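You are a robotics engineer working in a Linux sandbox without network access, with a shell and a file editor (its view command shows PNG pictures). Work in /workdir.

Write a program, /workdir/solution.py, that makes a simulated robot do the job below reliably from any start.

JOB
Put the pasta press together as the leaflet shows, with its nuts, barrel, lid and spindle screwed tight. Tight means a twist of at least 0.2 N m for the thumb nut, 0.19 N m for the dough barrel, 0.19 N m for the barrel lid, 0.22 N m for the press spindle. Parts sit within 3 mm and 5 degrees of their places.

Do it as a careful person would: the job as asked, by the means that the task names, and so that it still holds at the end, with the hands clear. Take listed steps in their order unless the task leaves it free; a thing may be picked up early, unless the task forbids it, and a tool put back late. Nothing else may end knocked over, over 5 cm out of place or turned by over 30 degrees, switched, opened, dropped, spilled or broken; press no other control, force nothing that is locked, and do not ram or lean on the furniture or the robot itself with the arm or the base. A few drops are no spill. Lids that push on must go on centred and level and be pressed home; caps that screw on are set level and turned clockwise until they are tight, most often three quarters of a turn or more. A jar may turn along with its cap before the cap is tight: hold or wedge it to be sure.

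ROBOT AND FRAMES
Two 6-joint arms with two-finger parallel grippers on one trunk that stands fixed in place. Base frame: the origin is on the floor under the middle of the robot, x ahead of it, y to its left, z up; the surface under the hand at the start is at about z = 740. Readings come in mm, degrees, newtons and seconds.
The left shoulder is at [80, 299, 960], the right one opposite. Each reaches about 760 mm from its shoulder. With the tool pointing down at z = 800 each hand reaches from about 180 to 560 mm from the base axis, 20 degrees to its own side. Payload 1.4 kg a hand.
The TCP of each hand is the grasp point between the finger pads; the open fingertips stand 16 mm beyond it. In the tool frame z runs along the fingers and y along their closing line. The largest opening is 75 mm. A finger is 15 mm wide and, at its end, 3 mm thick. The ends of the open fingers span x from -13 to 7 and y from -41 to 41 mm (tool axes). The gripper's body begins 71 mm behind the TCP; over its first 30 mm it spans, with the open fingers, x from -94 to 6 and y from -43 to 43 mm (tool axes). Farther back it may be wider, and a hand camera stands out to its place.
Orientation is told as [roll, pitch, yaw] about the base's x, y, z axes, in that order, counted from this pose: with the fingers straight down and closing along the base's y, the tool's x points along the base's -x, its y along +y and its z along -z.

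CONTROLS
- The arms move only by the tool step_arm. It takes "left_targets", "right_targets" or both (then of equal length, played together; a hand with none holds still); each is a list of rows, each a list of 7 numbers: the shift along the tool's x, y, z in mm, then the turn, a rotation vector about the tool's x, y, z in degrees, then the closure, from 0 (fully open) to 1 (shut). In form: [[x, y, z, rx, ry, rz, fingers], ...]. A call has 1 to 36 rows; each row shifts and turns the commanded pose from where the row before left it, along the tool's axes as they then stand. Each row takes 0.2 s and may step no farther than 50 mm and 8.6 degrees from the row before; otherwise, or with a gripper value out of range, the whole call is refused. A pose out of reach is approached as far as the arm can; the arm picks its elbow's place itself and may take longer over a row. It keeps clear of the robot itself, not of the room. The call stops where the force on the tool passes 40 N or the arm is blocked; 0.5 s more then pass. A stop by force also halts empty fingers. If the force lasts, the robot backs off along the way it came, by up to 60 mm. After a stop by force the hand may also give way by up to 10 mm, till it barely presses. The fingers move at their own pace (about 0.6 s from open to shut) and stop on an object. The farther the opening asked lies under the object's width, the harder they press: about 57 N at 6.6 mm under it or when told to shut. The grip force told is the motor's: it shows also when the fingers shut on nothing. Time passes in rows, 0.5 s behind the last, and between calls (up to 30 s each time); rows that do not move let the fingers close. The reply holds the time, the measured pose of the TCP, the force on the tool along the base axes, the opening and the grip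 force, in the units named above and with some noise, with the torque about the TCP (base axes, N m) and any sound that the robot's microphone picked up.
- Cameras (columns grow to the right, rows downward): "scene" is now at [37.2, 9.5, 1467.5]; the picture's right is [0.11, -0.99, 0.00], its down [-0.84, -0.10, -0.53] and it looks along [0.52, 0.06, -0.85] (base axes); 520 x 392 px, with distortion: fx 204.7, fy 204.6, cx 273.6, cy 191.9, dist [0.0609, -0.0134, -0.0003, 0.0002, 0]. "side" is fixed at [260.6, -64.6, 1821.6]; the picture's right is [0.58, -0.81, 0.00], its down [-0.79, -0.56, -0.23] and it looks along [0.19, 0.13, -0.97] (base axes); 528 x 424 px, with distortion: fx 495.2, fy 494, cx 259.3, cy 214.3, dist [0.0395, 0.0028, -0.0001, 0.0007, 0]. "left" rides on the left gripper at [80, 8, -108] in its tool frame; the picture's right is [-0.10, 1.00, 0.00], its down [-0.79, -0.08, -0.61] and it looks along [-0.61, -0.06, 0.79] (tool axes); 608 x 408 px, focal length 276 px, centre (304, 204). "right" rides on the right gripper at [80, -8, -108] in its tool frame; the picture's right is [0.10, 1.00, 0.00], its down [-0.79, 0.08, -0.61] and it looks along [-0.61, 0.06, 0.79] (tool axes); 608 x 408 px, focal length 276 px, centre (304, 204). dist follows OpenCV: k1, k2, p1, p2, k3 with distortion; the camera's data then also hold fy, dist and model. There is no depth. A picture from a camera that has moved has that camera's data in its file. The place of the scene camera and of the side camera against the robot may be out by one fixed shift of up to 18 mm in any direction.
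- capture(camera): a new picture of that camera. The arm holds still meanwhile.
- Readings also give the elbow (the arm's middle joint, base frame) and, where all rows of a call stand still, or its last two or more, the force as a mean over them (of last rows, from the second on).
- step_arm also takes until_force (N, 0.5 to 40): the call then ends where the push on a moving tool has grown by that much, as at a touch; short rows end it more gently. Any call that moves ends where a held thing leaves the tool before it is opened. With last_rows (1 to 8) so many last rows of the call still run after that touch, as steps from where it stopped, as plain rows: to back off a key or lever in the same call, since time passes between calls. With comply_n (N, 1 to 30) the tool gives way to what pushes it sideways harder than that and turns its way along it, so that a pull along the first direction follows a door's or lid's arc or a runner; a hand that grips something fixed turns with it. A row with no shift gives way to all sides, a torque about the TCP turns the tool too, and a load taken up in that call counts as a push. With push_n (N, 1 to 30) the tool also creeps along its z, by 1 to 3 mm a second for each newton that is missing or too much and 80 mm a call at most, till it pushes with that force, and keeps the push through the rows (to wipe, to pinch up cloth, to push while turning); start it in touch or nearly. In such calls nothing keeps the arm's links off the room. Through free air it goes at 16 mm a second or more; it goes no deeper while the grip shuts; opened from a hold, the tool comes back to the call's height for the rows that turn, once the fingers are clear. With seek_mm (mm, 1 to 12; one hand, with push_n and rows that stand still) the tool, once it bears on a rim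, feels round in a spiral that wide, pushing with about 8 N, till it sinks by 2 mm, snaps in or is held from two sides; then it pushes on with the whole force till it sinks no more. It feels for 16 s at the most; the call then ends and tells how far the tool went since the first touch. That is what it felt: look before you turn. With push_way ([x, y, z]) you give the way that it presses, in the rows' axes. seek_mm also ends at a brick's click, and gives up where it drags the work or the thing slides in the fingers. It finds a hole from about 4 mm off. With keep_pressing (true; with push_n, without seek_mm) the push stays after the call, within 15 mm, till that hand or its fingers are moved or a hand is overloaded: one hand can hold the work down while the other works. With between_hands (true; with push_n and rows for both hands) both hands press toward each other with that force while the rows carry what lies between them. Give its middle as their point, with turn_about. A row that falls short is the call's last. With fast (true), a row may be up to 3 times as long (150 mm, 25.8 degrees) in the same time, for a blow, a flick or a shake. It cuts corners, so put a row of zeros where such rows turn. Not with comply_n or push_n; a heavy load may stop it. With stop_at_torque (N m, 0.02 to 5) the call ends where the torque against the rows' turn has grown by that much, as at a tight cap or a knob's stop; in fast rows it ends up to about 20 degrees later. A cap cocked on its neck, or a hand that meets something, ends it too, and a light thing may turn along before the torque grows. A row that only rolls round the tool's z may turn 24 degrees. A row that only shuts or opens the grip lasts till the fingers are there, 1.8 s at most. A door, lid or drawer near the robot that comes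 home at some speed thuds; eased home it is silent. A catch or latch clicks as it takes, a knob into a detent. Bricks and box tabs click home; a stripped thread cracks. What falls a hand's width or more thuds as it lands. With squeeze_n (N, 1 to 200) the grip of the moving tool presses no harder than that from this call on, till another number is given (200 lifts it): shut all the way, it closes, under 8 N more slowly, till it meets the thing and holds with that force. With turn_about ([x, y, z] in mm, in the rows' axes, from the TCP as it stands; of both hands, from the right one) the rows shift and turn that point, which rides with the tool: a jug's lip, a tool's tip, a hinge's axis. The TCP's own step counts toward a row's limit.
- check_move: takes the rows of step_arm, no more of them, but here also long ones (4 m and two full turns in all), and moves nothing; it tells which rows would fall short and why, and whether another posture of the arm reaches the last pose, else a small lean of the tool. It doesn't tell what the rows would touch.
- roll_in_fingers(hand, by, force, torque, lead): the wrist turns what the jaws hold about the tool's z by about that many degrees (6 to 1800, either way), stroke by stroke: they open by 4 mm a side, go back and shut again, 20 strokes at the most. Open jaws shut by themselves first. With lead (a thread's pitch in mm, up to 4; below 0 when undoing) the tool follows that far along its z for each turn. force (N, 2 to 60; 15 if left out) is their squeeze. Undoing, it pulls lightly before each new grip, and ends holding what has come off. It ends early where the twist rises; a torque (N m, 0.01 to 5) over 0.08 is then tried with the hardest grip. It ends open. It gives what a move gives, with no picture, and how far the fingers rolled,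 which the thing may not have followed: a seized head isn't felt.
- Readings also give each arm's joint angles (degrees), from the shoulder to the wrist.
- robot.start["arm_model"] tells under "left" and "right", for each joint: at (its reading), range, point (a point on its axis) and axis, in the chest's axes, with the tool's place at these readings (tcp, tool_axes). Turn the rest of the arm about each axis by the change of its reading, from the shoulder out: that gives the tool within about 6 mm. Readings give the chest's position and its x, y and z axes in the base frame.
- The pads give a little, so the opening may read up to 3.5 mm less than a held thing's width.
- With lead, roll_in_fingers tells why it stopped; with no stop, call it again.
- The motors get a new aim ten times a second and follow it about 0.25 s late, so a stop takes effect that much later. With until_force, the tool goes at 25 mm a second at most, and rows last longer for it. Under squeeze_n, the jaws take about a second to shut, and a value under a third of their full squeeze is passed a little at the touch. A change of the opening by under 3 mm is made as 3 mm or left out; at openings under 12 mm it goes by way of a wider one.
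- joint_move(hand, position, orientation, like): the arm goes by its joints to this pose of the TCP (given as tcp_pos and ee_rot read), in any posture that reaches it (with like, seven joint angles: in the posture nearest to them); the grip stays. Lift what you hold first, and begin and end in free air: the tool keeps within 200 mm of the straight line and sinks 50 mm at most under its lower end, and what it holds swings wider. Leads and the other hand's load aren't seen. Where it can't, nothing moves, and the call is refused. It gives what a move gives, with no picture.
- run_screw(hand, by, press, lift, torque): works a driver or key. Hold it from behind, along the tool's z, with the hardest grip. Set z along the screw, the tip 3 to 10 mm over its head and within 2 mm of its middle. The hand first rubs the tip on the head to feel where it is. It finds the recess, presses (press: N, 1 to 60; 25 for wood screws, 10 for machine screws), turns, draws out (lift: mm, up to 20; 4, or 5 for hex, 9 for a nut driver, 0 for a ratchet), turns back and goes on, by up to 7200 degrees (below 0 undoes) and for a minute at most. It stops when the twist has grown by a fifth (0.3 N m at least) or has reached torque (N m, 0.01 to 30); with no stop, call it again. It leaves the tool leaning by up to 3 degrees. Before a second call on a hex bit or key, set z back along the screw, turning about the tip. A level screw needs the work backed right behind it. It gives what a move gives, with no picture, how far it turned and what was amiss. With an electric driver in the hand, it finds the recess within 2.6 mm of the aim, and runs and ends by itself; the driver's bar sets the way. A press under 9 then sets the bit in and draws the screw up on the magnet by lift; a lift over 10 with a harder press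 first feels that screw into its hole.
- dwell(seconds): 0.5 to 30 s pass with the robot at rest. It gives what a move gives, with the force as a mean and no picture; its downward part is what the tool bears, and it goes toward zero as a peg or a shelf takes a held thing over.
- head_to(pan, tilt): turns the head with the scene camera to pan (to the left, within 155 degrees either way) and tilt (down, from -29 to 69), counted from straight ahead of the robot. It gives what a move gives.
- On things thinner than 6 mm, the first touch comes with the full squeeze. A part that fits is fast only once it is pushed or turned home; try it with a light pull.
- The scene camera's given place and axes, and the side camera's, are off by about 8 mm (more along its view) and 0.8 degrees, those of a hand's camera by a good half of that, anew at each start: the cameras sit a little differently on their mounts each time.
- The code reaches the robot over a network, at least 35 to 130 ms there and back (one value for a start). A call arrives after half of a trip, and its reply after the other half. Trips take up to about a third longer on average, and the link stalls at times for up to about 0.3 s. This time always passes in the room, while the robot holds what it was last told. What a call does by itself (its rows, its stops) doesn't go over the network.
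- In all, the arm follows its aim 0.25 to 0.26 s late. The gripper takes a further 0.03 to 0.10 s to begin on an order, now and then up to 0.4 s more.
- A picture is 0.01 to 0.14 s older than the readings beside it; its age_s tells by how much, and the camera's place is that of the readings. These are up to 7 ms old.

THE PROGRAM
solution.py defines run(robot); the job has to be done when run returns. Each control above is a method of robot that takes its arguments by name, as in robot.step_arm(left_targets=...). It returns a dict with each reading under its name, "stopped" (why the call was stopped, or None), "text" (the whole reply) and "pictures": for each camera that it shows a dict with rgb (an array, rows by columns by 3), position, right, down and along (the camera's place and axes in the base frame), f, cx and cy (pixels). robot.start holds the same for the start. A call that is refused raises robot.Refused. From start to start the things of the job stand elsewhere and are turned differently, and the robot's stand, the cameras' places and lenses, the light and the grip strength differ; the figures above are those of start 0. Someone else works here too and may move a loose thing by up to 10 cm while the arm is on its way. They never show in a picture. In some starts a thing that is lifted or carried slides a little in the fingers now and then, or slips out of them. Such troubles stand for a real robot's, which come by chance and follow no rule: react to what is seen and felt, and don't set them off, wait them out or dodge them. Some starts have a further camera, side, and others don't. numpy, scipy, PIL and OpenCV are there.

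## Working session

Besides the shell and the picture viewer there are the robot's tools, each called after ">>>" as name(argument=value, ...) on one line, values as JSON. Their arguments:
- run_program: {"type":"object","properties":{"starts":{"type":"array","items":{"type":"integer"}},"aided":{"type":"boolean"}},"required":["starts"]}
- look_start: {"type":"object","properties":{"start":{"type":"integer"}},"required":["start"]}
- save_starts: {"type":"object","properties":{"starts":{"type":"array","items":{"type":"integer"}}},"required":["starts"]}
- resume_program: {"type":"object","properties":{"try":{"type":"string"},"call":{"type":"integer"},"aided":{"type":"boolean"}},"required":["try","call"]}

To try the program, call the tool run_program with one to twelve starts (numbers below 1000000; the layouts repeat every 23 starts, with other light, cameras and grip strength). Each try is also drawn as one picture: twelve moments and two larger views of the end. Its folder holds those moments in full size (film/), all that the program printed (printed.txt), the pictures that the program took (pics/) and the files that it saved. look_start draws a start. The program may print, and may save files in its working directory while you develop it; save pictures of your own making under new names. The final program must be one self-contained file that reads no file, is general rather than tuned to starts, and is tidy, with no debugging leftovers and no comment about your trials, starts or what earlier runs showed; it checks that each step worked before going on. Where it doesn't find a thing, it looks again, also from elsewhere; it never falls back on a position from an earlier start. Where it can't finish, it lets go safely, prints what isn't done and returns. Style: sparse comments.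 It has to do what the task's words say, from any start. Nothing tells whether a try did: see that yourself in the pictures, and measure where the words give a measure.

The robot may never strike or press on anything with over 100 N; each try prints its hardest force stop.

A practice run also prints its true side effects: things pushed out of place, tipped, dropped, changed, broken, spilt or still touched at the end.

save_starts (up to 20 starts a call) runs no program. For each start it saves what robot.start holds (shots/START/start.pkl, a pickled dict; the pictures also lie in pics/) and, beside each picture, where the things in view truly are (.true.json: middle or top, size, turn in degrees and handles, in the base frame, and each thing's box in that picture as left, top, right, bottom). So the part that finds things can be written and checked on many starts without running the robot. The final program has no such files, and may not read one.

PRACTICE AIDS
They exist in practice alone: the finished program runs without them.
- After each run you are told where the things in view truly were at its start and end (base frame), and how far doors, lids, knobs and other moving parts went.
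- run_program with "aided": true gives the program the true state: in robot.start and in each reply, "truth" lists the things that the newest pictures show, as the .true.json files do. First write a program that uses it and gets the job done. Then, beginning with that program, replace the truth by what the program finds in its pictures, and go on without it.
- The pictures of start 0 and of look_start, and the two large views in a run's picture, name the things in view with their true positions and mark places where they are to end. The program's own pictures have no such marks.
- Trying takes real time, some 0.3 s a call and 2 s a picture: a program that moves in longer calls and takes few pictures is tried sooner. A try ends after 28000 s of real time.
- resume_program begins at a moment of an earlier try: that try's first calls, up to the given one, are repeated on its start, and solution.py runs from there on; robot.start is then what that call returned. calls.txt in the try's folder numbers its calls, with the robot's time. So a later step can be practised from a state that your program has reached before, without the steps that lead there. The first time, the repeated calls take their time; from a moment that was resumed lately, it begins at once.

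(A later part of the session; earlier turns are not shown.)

```bash
cd /workdir/dev; cat src/f_plans.py
```

```text
# ---------------------------------------------------------------- planning

PINCH = np.array([-1.0, 0, 7])  # the middle of the pads' ends, in the tool frame

# The ways to hold each part: the height of the pinch, the width there, the opening to come with, the side of the
# fingers that the dish's middle lies on, and how far short the fingers stop.
Hold = namedtuple("Hold", "pinch width opening wall short", defaults=[0, 0])
HOLDS = dict(base=[Hold(48, 8, 34)], dish=[Hold(20, 3.6, 22, 1), Hold(20, 3.6, 22, -1)], leg=[Hold(48, 21.8, 44)],
             plate=[Hold(19.5, 51, 61)], nut=[Hold(13.5, 26.6, 48)], die=[Hold(19.5, 43, 64)],
             barrel=[Hold(58, 57.6, 75)], piston=[Hold(37, 14, 36)], lid=[Hold(13, 58, 75)],
             spindle=[Hold(48, 26, 48), Hold(44, 66, 75, short=5)])
LYING_HOLDS = dict(leg=Hold(45, 21.8, 42, short=4), barrel=Hold(52, 57.6, 75), piston=Hold(17, 44, 64),
                   spindle=Hold(45, 66, 75, short=2))
# The heights of a part's foot over the table where it meets its place and where it sits, and how far it is led in.
Part = namedtuple("Part", "mouth seat guided")
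PARTS = dict(dish=Part(17, 14, 3), leg=Part(95, 14, 81), plate=Part(95, 74, 21), nut=Part(95, 82, 0),
             die=Part(92, 82, 8), barrel=Part(92, 82, 0), piston=Part(159, 100, 38), lid=Part(159, 149, 0),
             spindle=Part(171, 145, 18))
# For each thread: its pitch and length, how far the hand turns to either side, and how far it rises to turn back.
Thread = namedtuple("Thread", "pitch length sweep lift")
THREADS = dict(nut=Thread(1.25, 7.5, 104, 0), barrel=Thread(2, 5, 104, 0), lid=Thread(2, 5, 104, 0),
               spindle=Thread(1.5, 8.3, 90, 16))
TURNED_IN = ("nut", "barrel", "lid")  # these find their threads only while they turn
TILTS = (0, 10, 20, 30, 38, 45, 51, 56, 60, 63, 66)

Grip = namedtuple("Grip", "yaw tilt hold")
Move = namedtuple("Move", "cost arm thing take put target")


def grip_frame(foot, grip):
    """The tool's frame when it pinches an upright part."""
    R, point, wall = pointing(grip.yaw, grip.tilt), foot + grip.hold.pinch * UP, grip.hold.wall
    if wall:
        R, point = R @ rx(-11 * wall), point - 46.9 * wall * R[:, 1]
    return frame(R, point - R @ (PINCH + grip.hold.short * UP))


def upended(T):
    """The frame that the grips on a part at T are counted in: level if it stands, else tipped as the part is."""
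    if not toppled(T):
        return shift(*T[:3, 3])
    return frame(ry(180) if lean(T) > 155 else rz(heading(T[:, 2])) @ ry(lean(T)), T[:3, 3])


def tool_on(T, grip):
    return upended(T) @ grip_frame(np.zeros(3), grip)


def ease(arm, frames, gap, tubes):
    """The cost of standing at these tool frames, from the posture and the room left; inf if it cannot be."""
    cost, room = 0, 99
    for T in frames:
        q = arm.joints(T, rounds=1)
        if spare(q) < 1:
            return np.inf
        balls = arm.balls(q, T, gap)
        room = min(room, clearance(balls, tubes), 3 * (balls[:, 2] - balls[:, 3] - TABLE).min() + 5)
        cost = max(cost, 1 - ramp(spare(q), 0, 14) + (q[5] / 150) ** 2 + (q[4] / 50) ** 2)
    return cost + 4 * (1 - ramp(room, 0, 14)) ** 2 if room > 1 else np.inf


def yaws_at(arm, point):
    return heading(point - shoulder(arm.side)) + np.arange(-96, 97, 12)


def overhung(world, thing):
    """Whether a rising part would meet the handle of the standing spindle."""
    spindle, rim = world.one("spindle"), part_balls(thing.shape, world.pose(thing))[:, :2]
    return thing is not spindle and spindle in loose_things(world) and gaps_to(world, spindle, rim).min() < 6


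def plan_takes(arm, thing, tilts):
    """For each way of holding a thing, the grips that take it, as (cost, grip), the best first."""
    world, kind = arm.world, thing.kind
    T, tubes = world.pose(thing), obstacles(world, [thing])

    def cost(grip):
        G, extra = grip_frame(T[:3, 3], grip), ((grip.tilt - 10) / 28) ** 2
        near = tubes
        if by_ends(grip.hold):
            extra += 9
        elif kind == "spindle":
            extra += (wrap(grip.yaw - heading(T[:, 0]), 180) / 26) ** 4
            near = np.vstack([tubes, tubes_at(thing.shape, T)[-4:]])
        return extra + max(ease(arm, [G, backed(G, 25), backed(G, 55)], grip.hold.opening, near),
                           ease(arm, [G, raised(G, 25)], grip.hold.width, tubes))

    def by_ends(hold):
        return kind == "spindle" and hold.width > 60

    for tilt, hold in product(() if overhung(world, thing) else tilts, HOLDS[kind]):
        yaws = heading(T[:, 1]) + np.array([0, 180]) if by_ends(hold) else yaws_at(arm, T[:3, 3])
        yield sorted((cost(grip), grip) for grip in (Grip(yaw, tilt, hold) for yaw in yaws))


def plan_move(arm, thing, targets, holds):
    """The best way for an arm to set a thing at one of the target frames, given the ways to take it."""
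    world, kind, part = arm.world, thing.kind, PARTS[thing.kind]
    tubes, best = obstacles(world, [thing]), Move(np.inf, arm, thing, None, None, targets[0])

    def put_cost(grip, target, fitted):
        foot = target[:3, 3] + UP * fitted * max(part.mouth - part.seat - 9, 0)
        G = grip_frame(foot, grip)
        frames = [G, raised(G, 14)] + [backed(G, 35)] * (grip.tilt > 0)
        if fitted and kind in TURNED_IN:
            frames.append(grip_frame(foot + 8 * UP, grip._replace(yaw=heading(foot - shoulder(arm.side)))))
        elif fitted and part.guided > 9:
            deep = raised(G, 9 - part.guided)
            frames += [deep, backed(deep, 30), backed(deep, 65)]
        return ease(arm, frames, min(grip.hold.width + 10, 75), tubes)

    for takes, target in product(holds, targets):
        fitted = target[2, 3] > TABLE + 1
        if kind == "plate":
            pairs = [(cost, take, take.yaw + heading(target[:, 0]) - take_yaw(arm, thing, take) + k)
                     for cost, take in takes for k in (0, 120, 240)]
        else:
            pairs = [(*takes[0], yaw) for yaw in yaws_at(arm, target[:3, 3])[-3 * (fitted and kind in TURNED_IN):]]
        for cost, take, yaw in pairs:
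            put = take._replace(yaw=yaw)
            if cost < best.cost and (cost := cost + put_cost(put, target, fitted)) < best.cost:
                best = Move(cost, arm, thing, take, put, target)
    return best


def take_yaw(arm, thing, take):
    """The heading of a thing at the moment when it is taken."""
    T = arm.world.pose(thing)
    return heading((grip_frame(UP, take) @ T if thing is arm.held else T)[:, 0])


def plan_righting(arm, thing, spots):
    """The best move that stands a toppled part up at one of the spots, or lays it there so that the next can."""
    def cost(T, grip):
        G = tool_on(T, grip)
        return ease(arm, [G, backed(G, 25), backed(G, 55)], grip.hold.opening, tubes)

    def across(tilts, hold):
        return [Grip(90 - 90 * s, s * tilt, hold) for tilt in tilts for s in (1, -1)]

    shape, T, tubes = thing.shape, arm.world.pose(thing), obstacles(arm.world, [thing])
    hold = LYING_HOLDS.get(thing.kind, HOLDS[thing.kind][0])
    raising, best = across((33, 38, 45, 51, 56, 60), hold), Move(np.inf, arm, thing, None, None, None)
    if lean(T) > 155:
        puts = across((125, 135, 142), hold._replace(pinch=shape.height - hold.pinch + 1.5))
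        takes = [min((cost(T, take := put._replace(yaw=yaw)), take, put) for yaw in range(0, 360, 15)) for put in puts]
    else:
        takes = [(cost(T, grip), grip, grip) for grip in across(range(40, 150, 10), hold)]
        for (first, take), spot in product(sorted((cost(T, grip), grip) for grip in raising), spots):
            target = resting(shape, spot)
            for put in (take._replace(yaw=yaw) for yaw in yaws_at(arm, target[:3, 3])):
                if first < best.cost and (total := first + cost(target, put)) < best.cost:
                    best = Move(total, arm, thing, take, put, target)
    for spot, yaw in product(spots[:2], range(0, 360, 20)) if min(takes)[0] + 5 < best.cost else ():
        target = resting(shape, spot, yaw, 90)
        then = 5 + min(cost(target, grip) for grip in raising[2:])
        for first, take, put in takes:
            if first + then < best.cost and (total := first + then + cost(target, put)) < best.cost:
                best = Move(total, arm, thing, take, put, target)
    return best


def trail(middle, rod, goal):
    """The ways of a rod and of the base's middle when that rod is pulled straight till the middle is at goal."""
    end = rod + goal - middle
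    for _ in range(4):
        rods, tail, middles = np.linspace(rod, end, 13), rod + (middle - rod) * 1.9, []
        for p in rods:
            tail = p + (tail - p) * norm(middle - rod) * 1.9 / norm(tail - p)
            middles.append(p + (tail - p) / 1.9)
        end = end + goal - middles[-1]
    return rods, np.array(middles)


def map_cells():
    return MAP_CORNER + CELL * np.dstack(np.mgrid[:MAP_SIZE[0], :MAP_SIZE[1]])


def cell_of(xy):
    return tuple(np.clip(np.round((xy - MAP_CORNER) / CELL).astype(int), 0, np.subtract(MAP_SIZE, 1)).T)


def free_table(world, pics):
    """For each cell of the map, how far the table round it bears nothing but known things."""
    wood = sum(pic.from_above(np.uint8(pic.colour("wood") > 128) * pic.clear, TABLE) for pic in pics)
    seen = sum(pic.from_above(pic.clear, TABLE) for pic in pics)
    free, cells = wood > np.maximum(.25 * seen, .5), map_cells()
    for thing in world.things:
        if thing.known:
            free |= norm(cells - world.pose(thing)[:2, 3], axis=2) < thing.shape.radius + 10 + .4 * thing.shape.height
    free = cv2.morphologyEx(np.uint8(free), cv2.MORPH_CLOSE, np.ones((5, 5)))
    taken = (free == 0) & (seen > .5) & (cells[..., 0] > 260)
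    world.strangers = [(*xy, 0, 8, TABLE, TABLE + 50) for xy in cells[::6, ::6][
        (taken & (cv2.dilate(free, np.ones((13, 13))) > 0))[::6, ::6]]]
    return CELL * cv2.distanceTransform(np.pad(free, 1), cv2.DIST_L2, 5)[1:-1, 1:-1]


def reach(side, xy):
    return norm(xy - shoulder(side)[:2], axis=-1)


def loose_things(world):
    return [t for t in world.things if t.known and t.parent is None and t.kind != "base"]


def gaps_to(world, thing, points):
    """How far each point of the table lies from a thing's outline."""
    return np.min([norm(points - [x, y], axis=-1) - r for x, y, _, r, _, _ in tubes_at(thing.shape, world.pose(thing))], 0)


def corridor(world, site):
    """Where the base's middle may pass on its way to the site."""
    B = world.pose(world.one("base"))
    rod = max(apply(B, np.c_[RODS, np.zeros(3)])[:, :2], key=lambda p: (p - B[:2, 3]) @ (site - B[:2, 3]))
    return np.vstack([np.linspace(B[:2, 3], site, 13), trail(B[:2, 3], rod, site)[1]])


def in_the_way(world, way, margin=14, margin_at_end=24):
    def blocks(gaps):
        return gaps.min() < min(DISC.radius + margin, gaps[0] - 2) or gaps[-1] < DISC.radius + margin_at_end
    return [t for t in loose_things(world) if blocks(gaps_to(world, t, way))]


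def plan_site(world, free):
    """Where to bring the base so that both arms can work over it with the fingers straight down."""
    middle = world.pose(world.one("base"))[:2, 3]

    def cost(site):
        way, far = corridor(world, site), [reach(side, site) for side in (1, -1)]
        if free[cell_of(way)].min() < min(DISC.radius + 10, free[cell_of(middle)] - 3):
            return np.inf
        return (sum(dict(holder=50, spindle=6).get(t.kind, 1) for t in in_the_way(world, way))
                + max(min(far) - 360, 0) / 5 + min(max(max(far) - 405, 0) / 12, 8) + norm(site - middle) / 150)

    sites = np.mgrid[290:440:10, -300:301:10].reshape(2, -1).T.astype(float)
    return min((site for site in sites if 320 < min(reach(1, site), reach(-1, site)) < 380), key=cost)


def spare_spots(world, free, thing, near, sides, way=None):
    """Bare spots on the table for a thing, the best first; the arms on these sides are to reach them."""
    spots = np.mgrid[200:620:15, -620:540:15].reshape(2, -1).T.astype(float)
    room = np.min([free[cell_of(spots)] + 10] + [gaps_to(world, t, spots) for t in world.things
                                                 if t.known and t.parent is None and t is not thing], 0)
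    press = world.pose(world.one("base"))[None, :2, 3] if way is None else way
    room = np.minimum(room, norm(spots[:, None] - press, axis=2).min(1) - DISC.radius - 25) - thing.shape.radius
    cost = 5 * (1 - ramp(room, 10, 65)) ** 2 + norm(spots - near, axis=1) / 400
    cost += sum(np.maximum(abs(reach(side, spots) - 370) - 60, 0) / 35 for side in sides)
    return [spots[i] for i in np.argsort(cost) if room[i] > 20 and (thing.parent or norm(spots[i] - near) > 40)]


def plan_haul(arms, site):
    """The best next pull at one of the base's rods: (cost, arm, grip, the rod's way)."""
    world = arms[0].world
    base = world.one("base")
    B, tubes, best = world.pose(base), obstacles(world, [base]), (np.inf, None, None, None)
    middle, rods = B[:2, 3], apply(B, np.c_[RODS, np.zeros(3)])
    left = norm(site - middle)
    lead = np.r_[(site - middle) * 60 / left, 0]  # the soft arm is commanded this far ahead
    for short, (i, rod) in product([k for k in (0, 15, 30, 50, 80, 120, 170) if k < .7 * left], enumerate(rods)):
        if (rod[:2] - middle) @ (site - middle) < 15 * left and left - short > 70:
            continue
        way, middles = trail(middle, rod[:2], site + (middle - site) * short / left)
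        if in_the_way(world, middles, 6, 6) or abs(norm(middles[-1] - site) - short) > 5:
            continue
        way, swerve = np.c_[way, np.full(len(way), rod[2])], norm(middles - np.linspace(*middles[[0, -1]], 13), axis=1).max()
        others = np.vstack([tubes] + [[*p[:2], 0, 4, TABLE, TABLE + 95] for p in np.delete(rods, i, 0)])
        for arm, tilt, aside in product(arms, (5, 15, 25, 33, 40), range(-45, 46, 15)):
            grip = Grip(heading(way[6] - shoulder(arm.side)) + aside, tilt, HOLDS["base"][0])
            G, cost = grip_frame(rod, grip), (short > 0) + short / 80 + (tilt / 40) ** 2 + swerve / 20
            for frames, gap, near in (([G, backed(G, 30), backed(G, 60)], 34, others),
                                      ([grip_frame(p, grip) for p in way[3::3]], 30, tubes),
                                      ([grip_frame(way[-1] + lead, grip)], 8, np.array([BODY]))):
                cost += ease(arm, frames, gap, near) if cost < best[0] else 0
            best = min(best, (cost, arm, grip, way), key=lambda plan: plan[0])
    return best
```

```bash
cd /workdir/dev; cat src/g_hands.py
```

```text
# ---------------------------------------------------------------- looking, taking and putting

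# Poses from which the left hand looks over the table: x, y, z, yaw, tilt. The right hand mirrors them.
SURVEY = [(290, 380, 1000, 5, 0), (400, 400, 980, -70, 12), (440, 400, 990, 15, 12), (530, 280, 990, 0, 28),
          (470, 110, 990, -10, 24), (400, 120, 970, 45, 10), (270, 170, 1000, 10, 0), (330, 150, 1000, -35, 0),
          (280, 110, 990, -80, 0)]
PARK = (230, 500, 1000, 45, 0)
FLOORS = dict(base=(12, 95), dish=(20,), plate=(82,), barrel=(159,))  # where a falling part may land on the press
GAZE = np.array([-.61, 0, .79])  # where the camera looks, past the TCP


def station(side, x, y, z, yaw, tilt):
    return frame(pointing(side * yaw, tilt), [x, side * y, z])


def seen(thing, least=.5):
    return (thing.match or 0) >= least


class Hands(Rig):
    def __init__(self, robot):
        super().__init__(robot)
        self.free = self.active = self.busy = None
        self.rounds = self.hauls = 0

    def use(self, arm):
        """Parks the other arm."""
        if arm is not self.active:
            if self.active:
                self.active.travel(station(self.active.side, *PARK))
            self.active = arm
            arm.sync()

    def look(self, arm, turned=None):
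        """Takes a picture and learns from it; one thing in it may have been turned."""
        pic = arm.look()
        if turned and turned.shape.period and turned.kind != "base":
            self.world.find_heading(pic, turned)
        self.world.observe(pic)
        SHOW(self, pic)
        return pic

    def survey(self):
        """Pictures of the whole table, each time from other places."""
        change, pics = np.array([-15, 20, 0, 12, 3]) * (0, 1, -1)[self.rounds % 3], []
        self.rounds += 1
        for arm in self.arms:
            self.use(arm)
            arm.opening = 75
            for pose in SURVEY + [PARK]:
                arm.travel(station(arm.side, *(pose + change)))
                pics.append(arm.look() if self.free is None else self.look(arm))
        return pics

    def pick_out(self, pics):
        """Finds upright things whose places are not known."""
        world = self.world
        missing = [t for t in world.things if not t.known]
        locate(world, pics, 2)
        found = [t for t in missing if t.known]
        for pic in pics if found else ():
            world.observe(pic)
        world.strangers = [s for s in world.strangers if all(gaps_to(world, t, np.array(s[:2])) > 30 for t in found)]
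        TRACE("picked out", [(t.kind, t.known and self.world.pose(t)[:2, 3]) for t in missing])

    def views(self, point, distance, low=0, turned=None):
        """Pictures of a point from several sides, some of them from lower down."""
        arm = min(self.arms, key=lambda arm: reach(arm.side, point[:2]) - 90 * (arm is self.active))
        self.use(arm)
        arm.opening, tubes = 75, obstacles(self.world)
        for aside, tilt in ((0, 0), (-40, low), (40, low), (80, 0), (-80, 0)):
            R = pointing(heading(point - shoulder(arm.side)) + aside, tilt)
            T = frame(R, point - distance * R @ GAZE)
            if reach(arm.side, T[:2, 3]) > 215:
                q = arm.near(T)
                if clearance(arm.balls(q, self.world.tool(arm.side, q, np.zeros(6)), 75), tubes) > 12:
                    arm.travel(T)
                    yield self.look(arm, turned)

    def inspect(self, thing):
        """Measures anew how a part sits on the press; tells whether it is seen there."""
        top, matches = apply(self.world.pose(thing), UP * thing.shape.height), []
        self.world.loosen(thing, [1, 1, 3, 2, 2, 4 * (thing.shape.period > 0)])
        for _ in self.views(top, 60 + .5 * (TABLE + 160 - top[2]), 20, thing):
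            if thing.match is not None:
                matches.append(thing.match)
            if len(matches) > 1 and not .45 < np.mean(matches) < .7:
                break
        TRACE("inspected", thing.kind, np.array(matches), self.world.local(thing)[:3, 3], TRUTH(thing.kind))
        return bool(matches) and np.mean(matches) > .62

    def examine(self, thing, T):
        """Looks closely at a place; tells whether the part is there, and notes how it rests."""
        world, matches = self.world, []
        world.lay(thing, T, 0)
        pics = list(islice(self.views(T[:3, 3] + 12 * UP, 60 + thing.shape.height, 22), 3))
        thing.known = False
        if pics:
            world.lay(thing, T if T[2, 3] > TABLE + 1 else best_pose(world, pics, thing, T[:2, 3]), 2.5)
        for pic in pics * 2:
            world.observe(pic)
            if thing.match is not None:
                matches.append(thing.match)
        thing.known = bool(matches) and np.mean(matches) > .62
        TRACE("examined", thing.kind, np.array(matches), apply(world.pose(thing), UP * thing.shape.height / 2), lean(world.pose(thing)), TRUTH(thing.kind))
        return thing.known

    def spot(self, thing, pics, fell_on_press, tried):
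        """Looks for a thing in these pictures, and examines the likeliest places not yet tried."""
        world = self.world
        if thing.kind == "base":
            self.pick_out(pics)
            return thing.known
        floors = [TABLE + z for kind, heights in FLOORS.items() for z in heights
                  if fell_on_press and (kind == "base" or world.one(kind).fitted)]
        upright = sorted((c for z in [TABLE] + floors for c in candidates(world, pics, thing, 2, z)), key=best_first)
        odd = unexplained(world, pics, self.free)
        TRACE("spots", [(round(s, 2), T[:3, 3].round()) for s, T in upright[:3]], [(round(s, 2), xy) for s, xy in odd[:4]])
        places = [T for score, T in upright if score > .27][:2] + [resting(thing.shape, xy) for _, xy in odd]
        for T in islice((T for T in places if all(norm(T[:3, 3] - p) > 12 for p in tried)), 2 + len(pics) // 6):
            tried.append(T[:3, 3])
            if self.examine(thing, T):
                return True
        return False

    def refind(self, thing):
        """Looks for a thing round where it was, then all over the table."""
        last, pics, tried = np.r_[self.world.pose(thing)[:2, 3], TABLE], [], []
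        over_press = gaps_to(self.world, self.world.one("base"), last[:2]) < 40
        thing.known = False
        for pic in self.views(last, 285):
            pics.append(pic)
            if len(pics) > 1 and self.spot(thing, pics, over_press, tried):
                return
        if not self.spot(thing, self.survey(), True, tried):
            raise Setback(f"the {thing.kind} was not found")

    def sight(self, arm, thing, spread=0):
        """Looks at a thing from where the arm stands."""
        self.world.loosen(thing, [spread, spread, 0, 0, 0, spread * (thing.shape.period > 0)])
        self.look(arm, spread and thing)
        if not seen(thing):
            raise Setback(f"the {thing.kind} is not where it was")

    def come_to(self, arm, thing, grip, foot=(0, 0, 0), far=55):
        """Brings the open fingers round a thing."""
        def goal():
            T = self.world.pose(thing)
            turned = wrap(heading(T[:, 0]) - planned, 180) if thing.kind == "spindle" and not toppled(T) else 0
            return tool_on(T @ shift(*foot), grip._replace(yaw=grip.yaw + turned))

        planned = heading(self.world.pose(thing)[:, 0])
        self.use(arm)
        self.busy, arm.taken_by, arm.opening = thing, grip, grip.hold.opening
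        arm.travel(backed(goal(), far))
        self.sight(arm, thing, 2)
        arm.glide(backed(goal(), far / 2))
        self.sight(arm, thing)
        arm.settle(backed(goal(), far / 2), PINCH, across=3, along=6, twist=5, tilt=2.5, tries=4)
        arm.glide(goal(), step=8)
        arm.settle(goal(), PINCH, across=2, along=2.5, twist=4, tilt=1.5, tries=4)
        self.sight(arm, thing)
        arm.settle(goal(), PINCH, across=1.2, along=1.5, twist=4)

    def take(self, move):
        world, arm, thing, grip = self.world, move.arm, move.thing, move.take
        self.come_to(arm, thing, grip)
        L = inv(arm.tool()) @ world.pose(thing)
        TRACE("take", thing.kind, "pinch at", apply(L, [0, 0, grip.hold.pinch]), "lean", turn_of(arm.tool()[:3, :3] @ tool_on(world.pose(thing), grip)[:3, :3].T))
        arm.grip(0)
        TRACE("gap", arm.gap, arm.squeeze)
        if not arm.grips():
            raise Setback(f"the {thing.kind} is not between the fingers")
        spot = grip.hold.pinch * UP - 46.9 * grip.hold.wall * inv(L)[:3, 1] * [1, 1, 0]
        L = shift(0, -apply(L, spot)[1], 0) @ L
        world.place(thing, L, [2, 1, 1.5, 3, 2, 2] if grip.hold.wall else [.7, .6, .5, 1.5, 1.2, 1.5], arm.side)
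        arm.held = thing
        arm.follow([arm.near(raised(arm.tool(), by)) for by in (8, 20, 35)])
        self.check_hold(arm)

    def check_hold(self, arm):
        """Makes sure that the thing is still held, and finds where it lies in the fingers."""
        world, thing = self.world, arm.held
        if not arm.grips(6):
            raise Setback(f"the {thing.kind} slipped out")
        world.loosen(thing, [.3, .1, .3, .3, .8, .3])
        pic = self.look(arm)
        for size in (1, 2.5):
            if not seen(thing, .87 if size == 1 else .7):
                world.reconsider(pic, thing, size * np.array([1.5, .2, 2.5, .6, 3, 1.2]))
        TRACE("held", thing.match, world.local(thing)[:3, 3], turn_of(world.local(thing)[:3, :3] @ thing.axes.T), arm.gap, "truth", TRUTH(thing.kind))
        if not seen(thing):
            raise Setback(f"the {thing.kind} is not seen in the fingers")

    def carrying(self, move, target):
        """The tool's frame that has the held thing at the target."""
        L = self.world.local(move.thing)
        yaw = heading((grip_frame(UP, move.put) @ L)[:, 0])
        if move.thing.kind == "plate":
            yaw += wrap(heading(target[:, 0]) - yaw, 120)
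        return upended(target) @ frame(rz(yaw)) @ inv(L)

    def let_go(self, arm):
        """Opens the fingers; returns the thing's last frame."""
        thing, arm.held = arm.held, None
        T = arm.tool() @ self.world.local(thing)
        self.world.lay(thing, T, 1.5)
        arm.relax()
        arm.grip(min(arm.taken_by.hold.width + 16, 75))
        return T

    def withdraw(self, arm, by=65):
        start = arm.tool()
        arm.follow([arm.near(backed(start, k)) for k in np.linspace(0, by, int(by / 12) + 1)[1:]])

    def set_down(self, move):
        arm, thing = move.arm, move.thing
        arm.travel(raised(self.carrying(move, move.target), 25))
        self.check_hold(arm)
        goal = raised(self.carrying(move, move.target), 5)
        arm.glide(goal, step=8)
        arm.settle(goal, self.world.local(thing)[:3, 3], across=6, along=3, twist=15)
        arm.dip((arm.tool() @ self.world.local(thing))[2, 3] - move.target[2, 3] + 2)
        TRACE("set down", (arm.tool() @ self.world.local(thing))[:3, 3], lean(arm.tool() @ self.world.local(thing)))
        self.let_go(arm)
        self.withdraw(arm)
        self.sight(arm, thing)

    def plan_aside(self, arm, thing, holds, sides=(), way=None):
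        """A move to a bare spot that this arm and the arms on these sides reach."""
        T = arm.tool() @ self.world.local(thing) if thing is arm.held else self.world.pose(thing)
        best = Move(np.inf, arm, thing, None, None, None)
        for rank, spot in enumerate(spare_spots(self.world, self.free, thing, T[:2, 3], {arm.side, *sides}, way)[:20:4]):
            move = plan_move(arm, thing, [resting(thing.shape, spot, heading(T[:, 0]))], holds)
            cost = move.cost + .2 * rank + sum(max(reach(side, spot) - 430, 0) / 30 for side in sides)
            if cost < best.cost:
                best = move._replace(cost=cost)
            if best.cost < 2 + .4 * rank:
                break
        return best

    def set_aside(self, thing, sides=(), way=None):
        """Moves a thing to a bare spot or, if it is hemmed in, one of its neighbours."""
        xy = self.world.pose(thing)[:2, 3]
        near = [t for t in loose_things(self.world)
                if t.kind in PARTS and t is not thing and gaps_to(self.world, t, xy) < thing.shape.radius + 90]
        for part in [thing] + sorted(near, key=lambda t: gaps_to(self.world, t, xy)):
            move = min((self.plan_aside(arm, part, list(plan_takes(arm, part, TILTS)), sides, way) for arm in self.arms),
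                       key=lambda m: m.cost)
            TRACE("ASIDE", part.kind, move.cost, move.arm.name, move.take, move.put, None if move.target is None else move.target[:2, 3])
            if move.cost < np.inf:
                self.take(move)
                self.set_down(move)
                return
        raise Setback(f"there is no way to move the {thing.kind}")

    def stand_up(self, thing):
        """Sets a toppled part upright, in up to three moves."""
        world = self.world
        for _ in range(3):
            if toppled(T := world.pose(thing)):
                move = min((plan_righting(arm, thing, spare_spots(world, self.free, thing, T[:2, 3], [arm.side])[:24:8])
                            for arm in self.arms), key=lambda m: m.cost)
                TRACE("RIGHTING", thing.kind, move.cost, move.arm.name, move.take, move.put, None if move.target is None else (move.target[:3, 3], lean(move.target)))
                if move.cost == np.inf:
                    break
                self.take(move)
                self.set_down(move)
        if toppled(world.pose(thing)):
            raise Setback(f"there is no way to stand the {thing.kind} up")

    def free_hand(self):
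        """Sets down what the working hand holds and draws it back."""
        arm = self.active
        thing = arm.held
        arm.sync()
        if thing and arm.grips(8) and abs(arm.taken_by.tilt) <= TILTS[-1]:
            move = self.plan_aside(arm, thing, [[(0, arm.taken_by)]])
            if move.cost < np.inf:
                self.set_down(move)
                return
        if thing and arm.grips(8):
            arm.glide(raised(arm.tool(), TABLE - part_balls(thing.shape, arm.tool() @ self.world.local(thing))[:, 2].min()))
        if thing:
            self.let_go(arm)
        elif arm.opening < arm.gap + 5 < 75:
            arm.grip(min(arm.gap + 18, 75))
        if arm.tool()[2, 3] < 985:
            self.withdraw(arm, 75)

    def haul(self, site):
        """Pulls the base toward the site by one of its rods."""
        world, base = self.world, self.world.one("base")
        cost, arm, grip, way = plan_haul(self.arms, site)
        if cost == np.inf:
            raise Setback("no rod of the base can be reached")
        TRACE("HAUL", cost, arm.name, grip, way[0], way[-1])
        foot = apply(inv(world.pose(base)), way[0])
        self.come_to(arm, base, grip, foot, 62)
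        arm.grip(0)
        if not arm.grips():
            raise Setback("the rod is not between the fingers")
        goal, start, lag = grip_frame(way[-1], grip), arm.tool(), np.zeros(6)
        for q in arm.line(start, goal, 18) + [arm.near(goal)] * 4:
            if (goal - arm.tool())[:2, 3] @ (goal - start)[:2, 3] < 5 * norm((goal - start)[:2, 3]):
                break
            if arm.send(np.linspace(arm.aim, q + lag, 4)[1:]):
                break
            lag = np.clip(arm.aim - arm.q, -15, 15)
        TRACE("hauled", arm.tool()[:3, 3], goal[:3, 3], lag, arm.force)
        arm.relax()
        B = world.pose(base)
        world.stand(base, B[:2, 3] + apply(arm.tool(), PINCH)[:2] - way[0, :2], heading(B[:, 0]), 0)
        arm.grip(30)
        self.withdraw(arm, 80)
        self.refind(base)
        TRACE("base now", world.pose(base)[:2, 3], heading(world.pose(base)[:, 0]), TRUTH("base"))

    def bring_base(self):
        """Clears a way for the base and pulls it to where both arms can work over it."""
        world, base, site = self.world, self.world.one("base"), None
        for _ in range(14):
            middle = world.pose(base)[:2, 3]
            near, far = sorted(reach(side, middle) for side in (1, -1))
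            there = middle[0] > 255 and 300 < near < 378 + 3 * max(self.hauls - 4, 0) and far < 405 + 15 * self.hauls
            if site is None and not there:
                site = plan_site(world, self.free)
            way = middle[None] if there else corridor(world, site)
            blockers = [t for t in in_the_way(world, way, margin_at_end=16 if there else 24) if t.kind in PARTS]
            TRACE("SITE", site, there, [t.kind for t in blockers])
            if blockers:
                self.set_aside(min(blockers, key=lambda t: world.pose(t)[0, 3]), way=way)
            elif there:
                return
            else:
                self.hauls += 1
                self.haul(site)
            CHECKPOINT(self, "bring_base")
        raise Setback("the base does not come to its site")
```

```bash
cd /workdir/dev; cat src/h_job.py; cat harness.py; cat build.py
```

```text
# ---------------------------------------------------------------- the job

ORDER = ["dish"] + ["leg"] * 3 + ["plate"] + ["nut"] * 3 + ["die", "barrel", "piston", "lid", "spindle"]
TIGHT = .65  # N m as read, with up to a third of it lost in the wrist's friction


class Job(Hands):
    def seat(self, kind, rod):
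        """The frame of a part that is in its place."""
        world = self.world
        T = world.pose(world.one("base")) @ shift(*(RODS[rod] if kind in ("leg", "nut") else (0, 0)), PARTS[kind].seat)
        under = dict(die="plate", barrel="plate", piston="barrel", lid="barrel", spindle="lid").get(kind)
        if under:
            T[:2, 3] = world.pose(world.one(under))[:2, 3]
        return T

    def within(self, thing, height):
        """Whether a part stands upright in its place, or up to some height over it."""
        T = self.world.pose(thing)
        off = T[:3, 3] - self.seat(thing.kind, thing.rod)[:3, 3]
        return norm(off[:2]) < 2.8 and -3 < off[2] < height + 2.3 and lean(T) < 4.5

    def fix(self, thing, yaw=0, height=0):
        """Notes that a part is on the press."""
        base = self.world.one("base")
        T = frame(rz(yaw), self.seat(thing.kind, thing.rod)[:3, 3] + height * UP)
        self.world.place(thing, inv(self.world.pose(base)) @ T, [.4, .4, .5, .2, .2, 3 * (thing.shape.period > 0)], base)

    def plan(self, things):
        """The easiest move of one of these like parts to a place that is free."""
        kind, moves = things[0].kind, []
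        rods = sorted(set(range(World.COUNTS[kind])) - {t.rod for t in self.world.all(kind) if t.fitted})
        seats = [self.seat(kind, rod) for rod in rods]
        for arm, thing in product(self.arms, things):
            move = plan_move(arm, thing, seats, plan_takes(arm, thing, TILTS[:1] if kind in TURNED_IN else TILTS))
            moves.append(move._replace(cost=move.cost + .3 * (arm is not self.active)))
        move = min(moves, key=lambda m: (m.cost, self.world.pose(m.thing)[0, 3]))
        move.thing.rod = next(rod for rod, seat in zip(rods, seats) if seat is move.target)
        return move

    def over(self, move, height):
        """The tool's frame that has the held part's foot at a height over the mouth of its place."""
        thing, part = move.thing, PARTS[move.thing.kind]
        return self.carrying(move, raised(self.seat(thing.kind, thing.rod), part.mouth - part.seat + height))

    def foot(self, move):
        """Where the held part's foot is, seen from the mouth of its place."""
        thing, part = move.thing, PARTS[move.thing.kind]
        mouth = self.seat(thing.kind, thing.rod)[:3, 3] + UP * (part.mouth - part.seat)
        return (move.arm.tool() @ self.world.local(thing))[:3, 3] - mouth

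    def line_up(self, move, offset):
        arm, thing = move.arm, move.thing
        for count in range(4):
            self.check_hold(arm)
            q = arm.q
            if arm.settle(shift(*offset, 0) @ self.over(move, 0), self.world.local(thing)[:3, 3], across=.9, along=2.5,
                          twist=.7 if thing.kind == "plate" else 12, dip=5) and (count or q is arm.q):
                return

    def enter(self, move):
        """Lowers the held part into the mouth of its place; if it lands on the rim, tries round about."""
        world, arm, thing = self.world, move.arm, move.thing
        base = world.one("base")
        arm.travel(self.over(move, 22))
        world.loosen(base, [.5, .5, 0, 0, 0, .3])
        self.check_hold(arm)
        if base.match is not None and base.match < .4:
            self.busy = base
            raise Setback("the base is not where it was")
        for offset in [(0, 0), (0, 0), *circle(2, 6)[[0, 3, 1, 4, 2, 5]]]:
            arm.glide(self.over(move, 6), step=8)
            self.line_up(move, offset)
            before = self.foot(move)
            arm.dip(before[2] + 8)
            TRACE("peck", thing.kind, offset, before, self.foot(move), "lean", lean(arm.tool() @ world.local(thing)), arm.aim - arm.q)
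            if thing.kind == "dish":
                return
            if thing.kind in TURNED_IN:
                self.stroke(arm, thing, self.over(move, -11), 16)
                self.check_hold(arm)
            elif self.foot(move)[2] > -8:
                arm.dip(12)
            TRACE("then", self.foot(move))
            if self.foot(move)[2] < (-5 if thing.kind in TURNED_IN else -7.5):
                return
            if thing.kind in TURNED_IN:
                arm.glide(raised(arm.tool(), 10))
                arm.travel(self.over(move, 10))
        raise Setback(f"the {thing.kind} does not go in")

    def slide_home(self, move):
        arm, part = move.arm, PARTS[move.thing.kind]
        while (depth := -self.foot(move)[2]) < part.guided - 3:
            arm.glide(self.over(move, -min(depth + 20, part.guided)), step=7)
            TRACE("slide", self.foot(move), arm.aim - arm.q)
            if -self.foot(move)[2] < depth + 2:
                break
        if part.guided == part.mouth - part.seat:
            arm.dip(np.clip(self.foot(move)[2] + part.guided + 3, 2, 12))
            TRACE("home", self.foot(move), arm.aim - arm.q)

    def insert(self, things):
        """Takes one of these like parts and sets it in its place, or on its thread."""
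        move = self.plan(things)
        for _ in range(3):
            if move.cost < (4.5 if move.thing.kind in TURNED_IN else 8):
                break
            self.set_aside(move.thing, [min((1, -1), key=lambda side: reach(side, move.target[:2, 3]))])
            move = self.plan([move.thing])
        arm, thing = move.arm, move.thing
        TRACE("INSERT", thing.kind, thing.rod, move.cost, arm.name, move.take, move.put)
        if move.cost == np.inf:
            raise Setback(f"there is no way to put the {thing.kind} in")
        self.take(move)
        self.enter(move)
        height = THREADS[thing.kind].length if thing.kind in THREADS else 0
        if thing.kind in TURNED_IN:
            arm.held = None
            self.fix(thing, 0, height - 1)
        else:
            self.slide_home(move)
            self.fix(thing, heading(self.let_go(arm)[:, 0]), height)
            self.withdraw(arm, 40 if height else 65)
        return thing

    def stroke(self, arm, thing, start, step):
        """Grips a part and turns it as far as the wrist goes; tells whether it got tight."""
        axis = self.seat(thing.kind, thing.rod)[:3, 3]
        out = heading(axis - shoulder(arm.side))
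        for _ in range(4):
            left = wrap(heading(-arm.tool()[:, 0]) - out) + THREADS[thing.kind].sweep
            start = spun(start, axis, wrap(heading(-start[:, 0]) - heading(-arm.tool()[:, 0])))
            stopped = left > 4 and arm.follow(arm.arc(start, axis, left, step), opening=0 if arm.opening else None,
                                              fast=True, stop_at_torque=.25 + step / 80)
            TRACE("stroke", apply(arm.tool(), PINCH) - axis, arm.q[5], arm.aim - arm.q, arm.moment, arm.gap)
            if left > 4 and not arm.grips():
                raise Setback(f"the fingers missed the {thing.kind}")
            if not stopped:
                break
            if self.tighten(arm, axis):
                return True
        return False

    @staticmethod
    def tighten(arm, axis):
        """Turns on in small steps; tells whether the twist rose well over what is asked."""
        start = arm.tool()
        for angle in range(3, 36, 2):
            if arm.q[5] > HIGHEST[5] - 8:
                break
            arm.follow([arm.near(spun(start, axis, angle))])
            TRACE("tighten", angle, arm.aim - arm.q, arm.moment, arm.gap)
            if arm.moment[2] > TIGHT:
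                return True
            if arm.moment[2] < .27 and angle > 6:
                break
        return False

    def first_grip(self, arm, thing):
        """The grip with which a stroke begins; on the spindle, the fingers lie beside the handle."""
        T = self.world.pose(thing)
        out = heading(T[:3, 3] - shoulder(arm.side))
        aside = wrap(heading(T[:, 0]) - out - 14, 180) + 14 if thing.kind == "spindle" else THREADS[thing.kind].sweep
        return Grip(out + aside, 0, HOLDS[thing.kind][0])

    def come_over(self, thing):
        """Brings the upright fingers round a part that sits on its thread."""
        def room(arm):
            foot = self.world.pose(thing)[:3, 3]
            grip = Grip(heading(foot - shoulder(arm.side)), 0, HOLDS[thing.kind][0])
            return min(spare(arm.joints(grip_frame(foot, grip))), 6) + (arm is self.active)

        self.sight(self.active, thing, .5)
        arm = max(self.arms, key=room)
        self.come_to(arm, thing, self.first_grip(arm, thing), far=36)

    def screw(self, thing):
        """Turns a part that sits on its thread, stroke by stroke, till it is tight."""
        world, kind, thread, hold = self.world, thing.kind, THREADS[thing.kind], HOLDS[thing.kind][0]
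        if self.active.opening:
            self.come_over(thing)
        arm, seat, bias = self.active, self.seat(kind, thing.rod)[:3, 3], np.zeros(3)
        out, advance = heading(seat - shoulder(arm.side)), thread.pitch * thread.sweep / 180

        def height():
            return world.pose(thing)[2, 3] - seat[2]

        def start():
            return grip_frame(seat + height() * UP, self.first_grip(arm, thing))

        for count in range(int(thread.length / advance) + 8):
            if not arm.opening:
                end = shift(*bias) @ start()
                back = wrap(heading(-arm.tool()[:, 0]) - out) - wrap(heading(-end[:, 0]) - out)
                first = raised(spun(end, seat, -back), thread.lift)
                path = arm.arc(first, seat, back, 16)
                if thread.lift:
                    path = [arm.near(first)] * 2 + path + [path[-1], arm.near(end)]
                arm.follow(path, opening=hold.opening, fast=True)
                bias = np.clip(bias - .6 * (arm.tool() - start())[:3, 3], -6, 6)
                TRACE("back", count, height(), (arm.tool() - start())[:3, 3], arm.q[5])
                if count % 4 == 0:
                    world.loosen(thing, [0, 0, 1.5, 0, 0, 0])
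                    self.look(arm, thing)
                    TRACE("   seen", height(), "truth", TRUTH(kind))
                arm.settle(start(), PINCH, across=3.5, along=2.5, twist=8, tilt=2.5, tries=4)
            ahead = heading(world.pose(thing)[:, 0]) - heading(arm.tool()[:, 0])
            tight = self.stroke(arm, thing, start(), 16 if height() > 1.6 else 8)
            self.fix(thing, heading(arm.tool()[:, 0]) + ahead, 0 if tight else max(height() - advance, 0))
            if tight:
                arm.relax()
                arm.grip(hold.opening)
                self.withdraw(arm, 50)
                return
        raise Setback(f"the {kind} does not get tight")

    def put_in(self, kind):
        """Puts the next part of a kind in its place, from wherever it is, and checks that it sits."""
        world = self.world
        if not any(leg.fitted for leg in world.all("leg")):
            self.bring_base()
        things = [t for t in world.all(kind) if not t.fitted]
        thing = next((t for t in things if t.parent), None)
        if not (thing and self.within(thing, THREADS[kind].length if kind in THREADS else 0)):
            thing = self.insert([thing] if thing else things)
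        CHECKPOINT(self, "inserted")
        if kind in THREADS:
            self.screw(thing)
        world.loosen(thing, [.7, .7, 2, 1.5, 1.5, 0])
        self.look(self.active, thing)
        TRACE("CHECK", kind, thing.match, world.local(thing)[:3, 3], lean(world.local(thing)), "truth", TRUTH(kind), TRUTH("base"))
        if not ((seen(thing) or self.inspect(thing)) and self.within(thing, 0)):
            raise Setback(f"the {kind} does not sit right")
        if kind not in ("plate", "dish"):
            self.fix(thing, heading(world.pose(thing)[:, 0]))
        thing.fitted = True
        TRACE("FITTED", kind, thing.match, world.local(thing)[:3, 3], "truth", TRUTH(kind), TRUTH("base"))
        CHECKPOINT(self, kind)

    def refind(self, thing):
        """A part that was last near its place is first looked for there."""
        if thing.kind in ORDER:
            T = self.world.pose(thing)
            off = T[:3, 3] - self.seat(thing.kind, thing.rod)[:3, 3]
            if norm(off[:2]) < 15:
                length = THREADS[thing.kind].length if thing.kind in THREADS else 0
                self.fix(thing, heading(T[:, 0]), np.clip(off[2], 0, length) if thing.parent else length)
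                if self.inspect(thing):
                    return
        super().refind(thing)

    def find_all(self):
        self.survey()
        missing = {t.kind for t in self.world.things if not t.known and t.kind in HOLDS}
        TRACE("FOUND", [(t.kind, self.world.pose(t)[:2, 3].round()) for t in self.world.things if t.known])
        if missing:
            raise Setback("not found: " + ", ".join(sorted(missing)))

    def persist(self, step, *arguments):
        """Does a step; after a setback it frees the hand, finds the part again and tries anew."""
        for attempt in range(7):
            try:
                if attempt:
                    self.free_hand()
                    if self.busy and not self.busy.fitted:
                        self.refind(self.busy)
                return step(*arguments)
            except Setback as setback:
                print("Setback:", setback)
                TRACE("SETBACK", setback)
        raise Setback("too many setbacks")

    def assemble(self):
        for arm in self.arms:
            arm.sync()
            arm.follow([inverse(arm.side, station(arm.side, *PARK))])
        self.persist(self.find_all)
        CHECKPOINT(self, "surveyed")
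        self.persist(self.bring_base)
        for kind in ORDER:
            self.persist(self.put_in, kind)

    def retire(self):
        """Leaves the hands empty and clear."""
        for _ in range(3):
            try:
                if self.active:
                    self.free_hand()
                    self.active.travel(station(self.active.side, *PARK))
                return
            except Setback as setback:
                print("Setback:", setback)


def run(robot):
    job = Job(robot)
    try:
        job.assemble()
    except Setback as setback:
        print("Stopping:", setback)
    finally:
        job.retire()
        left = [t.kind for t in job.world.things if t.kind in ORDER and not t.fitted]
        print("Not done: " + ", ".join(left) if left else "The pasta press is put together.")


# ================================================================ development harness
import os, pickle, sys, time, traceback
cv2.setNumThreads(1)
np.set_printoptions(precision=2, suppress=True, linewidth=200, legacy="1.25")
_LOG = open("out.txt", "w", buffering=1)
os.makedirs("ov", exist_ok=True)
DEV = dict(n=0, t=0.0, truth=[], rig=None, robot=None)
NAME = {'pasta press base': 'base', 'pasta dish': 'dish', 'three-armed plate': 'plate', 'wooden leg': 'leg', 'pasta die': 'die',
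        'dough piston': 'piston', 'dough barrel': 'barrel', 'barrel lid': 'lid', 'press spindle': 'spindle', 'thumb nut': 'nut',
        'spindle holder': 'holder'}


def TRACE(*a):
    a = [round(float(v), 2) if isinstance(v, (float, np.floating)) else v for v in a]
    print(f"{DEV['t']:.0f}s #{DEV['n']}", *a, file=_LOG)


_call = Rig.call


def _traced_call(self, control, **k):
    DEV["rig"] = self
    try:
        r = _call(self, control, **k)
    except Exception as e:
        DEV["n"] += 1
        TRACE("REFUSED", control, e)
        raise
    DEV["n"] += 1
    DEV["t"] = r.get("time", DEV["t"])
    DEV["reply"] = r
    if DEV["t"] > DEV.get("cap", 1950):
        raise RuntimeError("TIME CAP")
    if r.get("truth"):
        DEV["truth"] = r["truth"]
    if r["stopped"]:
        TRACE("STOPPED", control, r["stopped"])
    for line in r["text"].splitlines():
        if "sound" in line or "microphone" in line or "hear" in line:
            TRACE("SOUND", line)
    if control not in ("step_arm", "capture", "joint_move", "dwell") or "seek_mm" in k:
        TRACE("TEXT", " | ".join(l for l in r["text"].splitlines() if not l.startswith(("left_", "right_", "chest", "head", "time")))[:500])
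    return r


Rig.call = _traced_call
_send, SENDS = Arm.send, []


def _logged_send(self, aims, opening=None, **options):
    before, aim = self.q, self.aim
    out = _send(self, aims, opening, **options)
    SENDS.append((sys._getframe(1).f_code.co_name, self.side, DEV["n"], before, aim, np.array(aims), self.q, self.held and self.held.kind, self.force, self.moment))
    return out


Arm.send = _logged_send
_look = Arm.look
os.makedirs("st", exist_ok=True)


def _saved_look(self):
    pic = _look(self)
    if self.world.one("base").known:
        d = _plain(self.rig, ("free",))
        d["world"]["P"] = np.float32(d["world"]["P"])
        pickle.dump(dict(d, pic=(pic.side, pic.q, pic.lag, pic.gap, pic.f), truth=DEV["truth"],
                         png=cv2.imencode(".png", DEV["reply"]["pictures"][self.name]["rgb"][:300])[1]), open(f"st/{DEV['n']:04d}.pkl", "wb"))
    return pic


Arm.look = _saved_look


def save_overlay(w, pic, name):
    im = cv2.resize(np.uint8(pic.image[:, :, ::-1]), None, fx=2, fy=2, interpolation=cv2.INTER_CUBIC)
    for t, X, u, n, _ in w.outlines(pic, list(w.scene(pic)), w.x):
        for p in u:
            cv2.circle(im, tuple(int(v) for v in (p + .5) * 2), 1, (0, 255, 0) if (t.match or 0) >= .5 else (255, 0, 255), -1)
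    cv2.putText(im, name, (5, 22), 0, .8, (0, 0, 255), 2)
    cv2.imwrite(f"ov/{name}.jpg", im)


def SHOW(job, pic):
    w = job.world
    save_overlay(w, pic, f"{DEV['n']:04d}")
    TRACE("look", " ".join(f"{t.kind}{'*' * (t.parent in (1, -1))}:{t.match:.2f}" for t in w.things if t.match is not None))


def TRUTH(kind):
    return " ".join(f"({t['centre'][0]:.0f},{t['centre'][1]:.0f} z{t['foot_top_z'][0] - 740:.0f}-{t['foot_top_z'][1] - 740:.0f} yaw{t['yaw']:.0f} tilt{t['tilt']})"
                    for t in DEV["truth"] if NAME.get(t["name"]) == kind and (kind == "base" or t["foot_top_z"][0] > 741))


def _plain(job, skip=()):
    w = job.world
    index = {t: i for i, t in enumerate(w.things)}
    ref = lambda v: ("thing", index[v]) if isinstance(v, Thing) else ("arm", job.arms.index(v)) if isinstance(v, Arm) else ("grip", (*v[:2], tuple(v[2]))) if isinstance(v, Grip) else v
    pack = lambda o, skip: {k: ref(v) for k, v in vars(o).items() if k not in skip}
    return dict(n=DEV["n"], t=DEV["t"], world=pack(w, ("things",)), things=[pack(t, ("shape",)) for t in w.things],
                arms=[pack(a, ("rig", "world")) for a in job.arms], job=pack(job, ("robot", "world", "arms", "pictures") + skip))


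def CHECKPOINT(job, label):
    pickle.dump(_plain(job), open(f"ck_{DEV['n']:04d}.pkl", "wb"))
    TRACE("CHECKPOINT", label)


def RESTORE(job, path):
    d, w = pickle.load(open(path, "rb")), job.world
    def un(v):
        if not (isinstance(v, tuple) and len(v) == 2 and isinstance(v[0], str)):
            return v
        return Grip(*v[1][:2], Hold(*v[1][2])) if v[0] == "grip" else (w.things if v[0] == "thing" else job.arms)[v[1]]
    for o, state in [(w, d["world"]), (job, d["job"]), *zip(w.things, d["things"]), *zip(job.arms, d["arms"])]:
        vars(o).update({k: un(v) for k, v in state.items()})
    DEV["n"], DEV["t"] = d["n"], d["t"]
    w.P = np.float64(w.P)


def guarded(body):
    def run(robot):
        DEV["robot"] = robot
        t0 = time.process_time()
        try:
            body(robot)
        except Exception:
            traceback.print_exc(file=_LOG)
            print("CRASH", traceback.format_exc()[-150:])
        pickle.dump(SENDS, open("sends.pkl", "wb"))
        TRACE("END cpu", round(time.process_time() - t0))
    return run
"""build.py final | dev [experiment.py] : writes /workdir/solution.py"""
import glob,sys,re
src=''.join(open(f).read() for f in sorted(glob.glob('/workdir/dev/src/[a-z]_*.py')))
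if sys.argv[1]=='final':
    src=''.join(l for l in src.splitlines(True) if not re.match(r'\s*(TRACE|SHOW|CHECKPOINT)\(',l))
    assert not re.search('TRACE|SHOW|CHECKPOINT|TRUTH',src)
else:
    src+=open('/workdir/dev/harness.py').read()
    if len(sys.argv)>2: src+='\n\n'+open(sys.argv[2]).read()
    src+='\n\nrun = guarded(run)\n'
compile(src,'solution.py','exec')
open('/workdir/solution.py','w').write(src)
```

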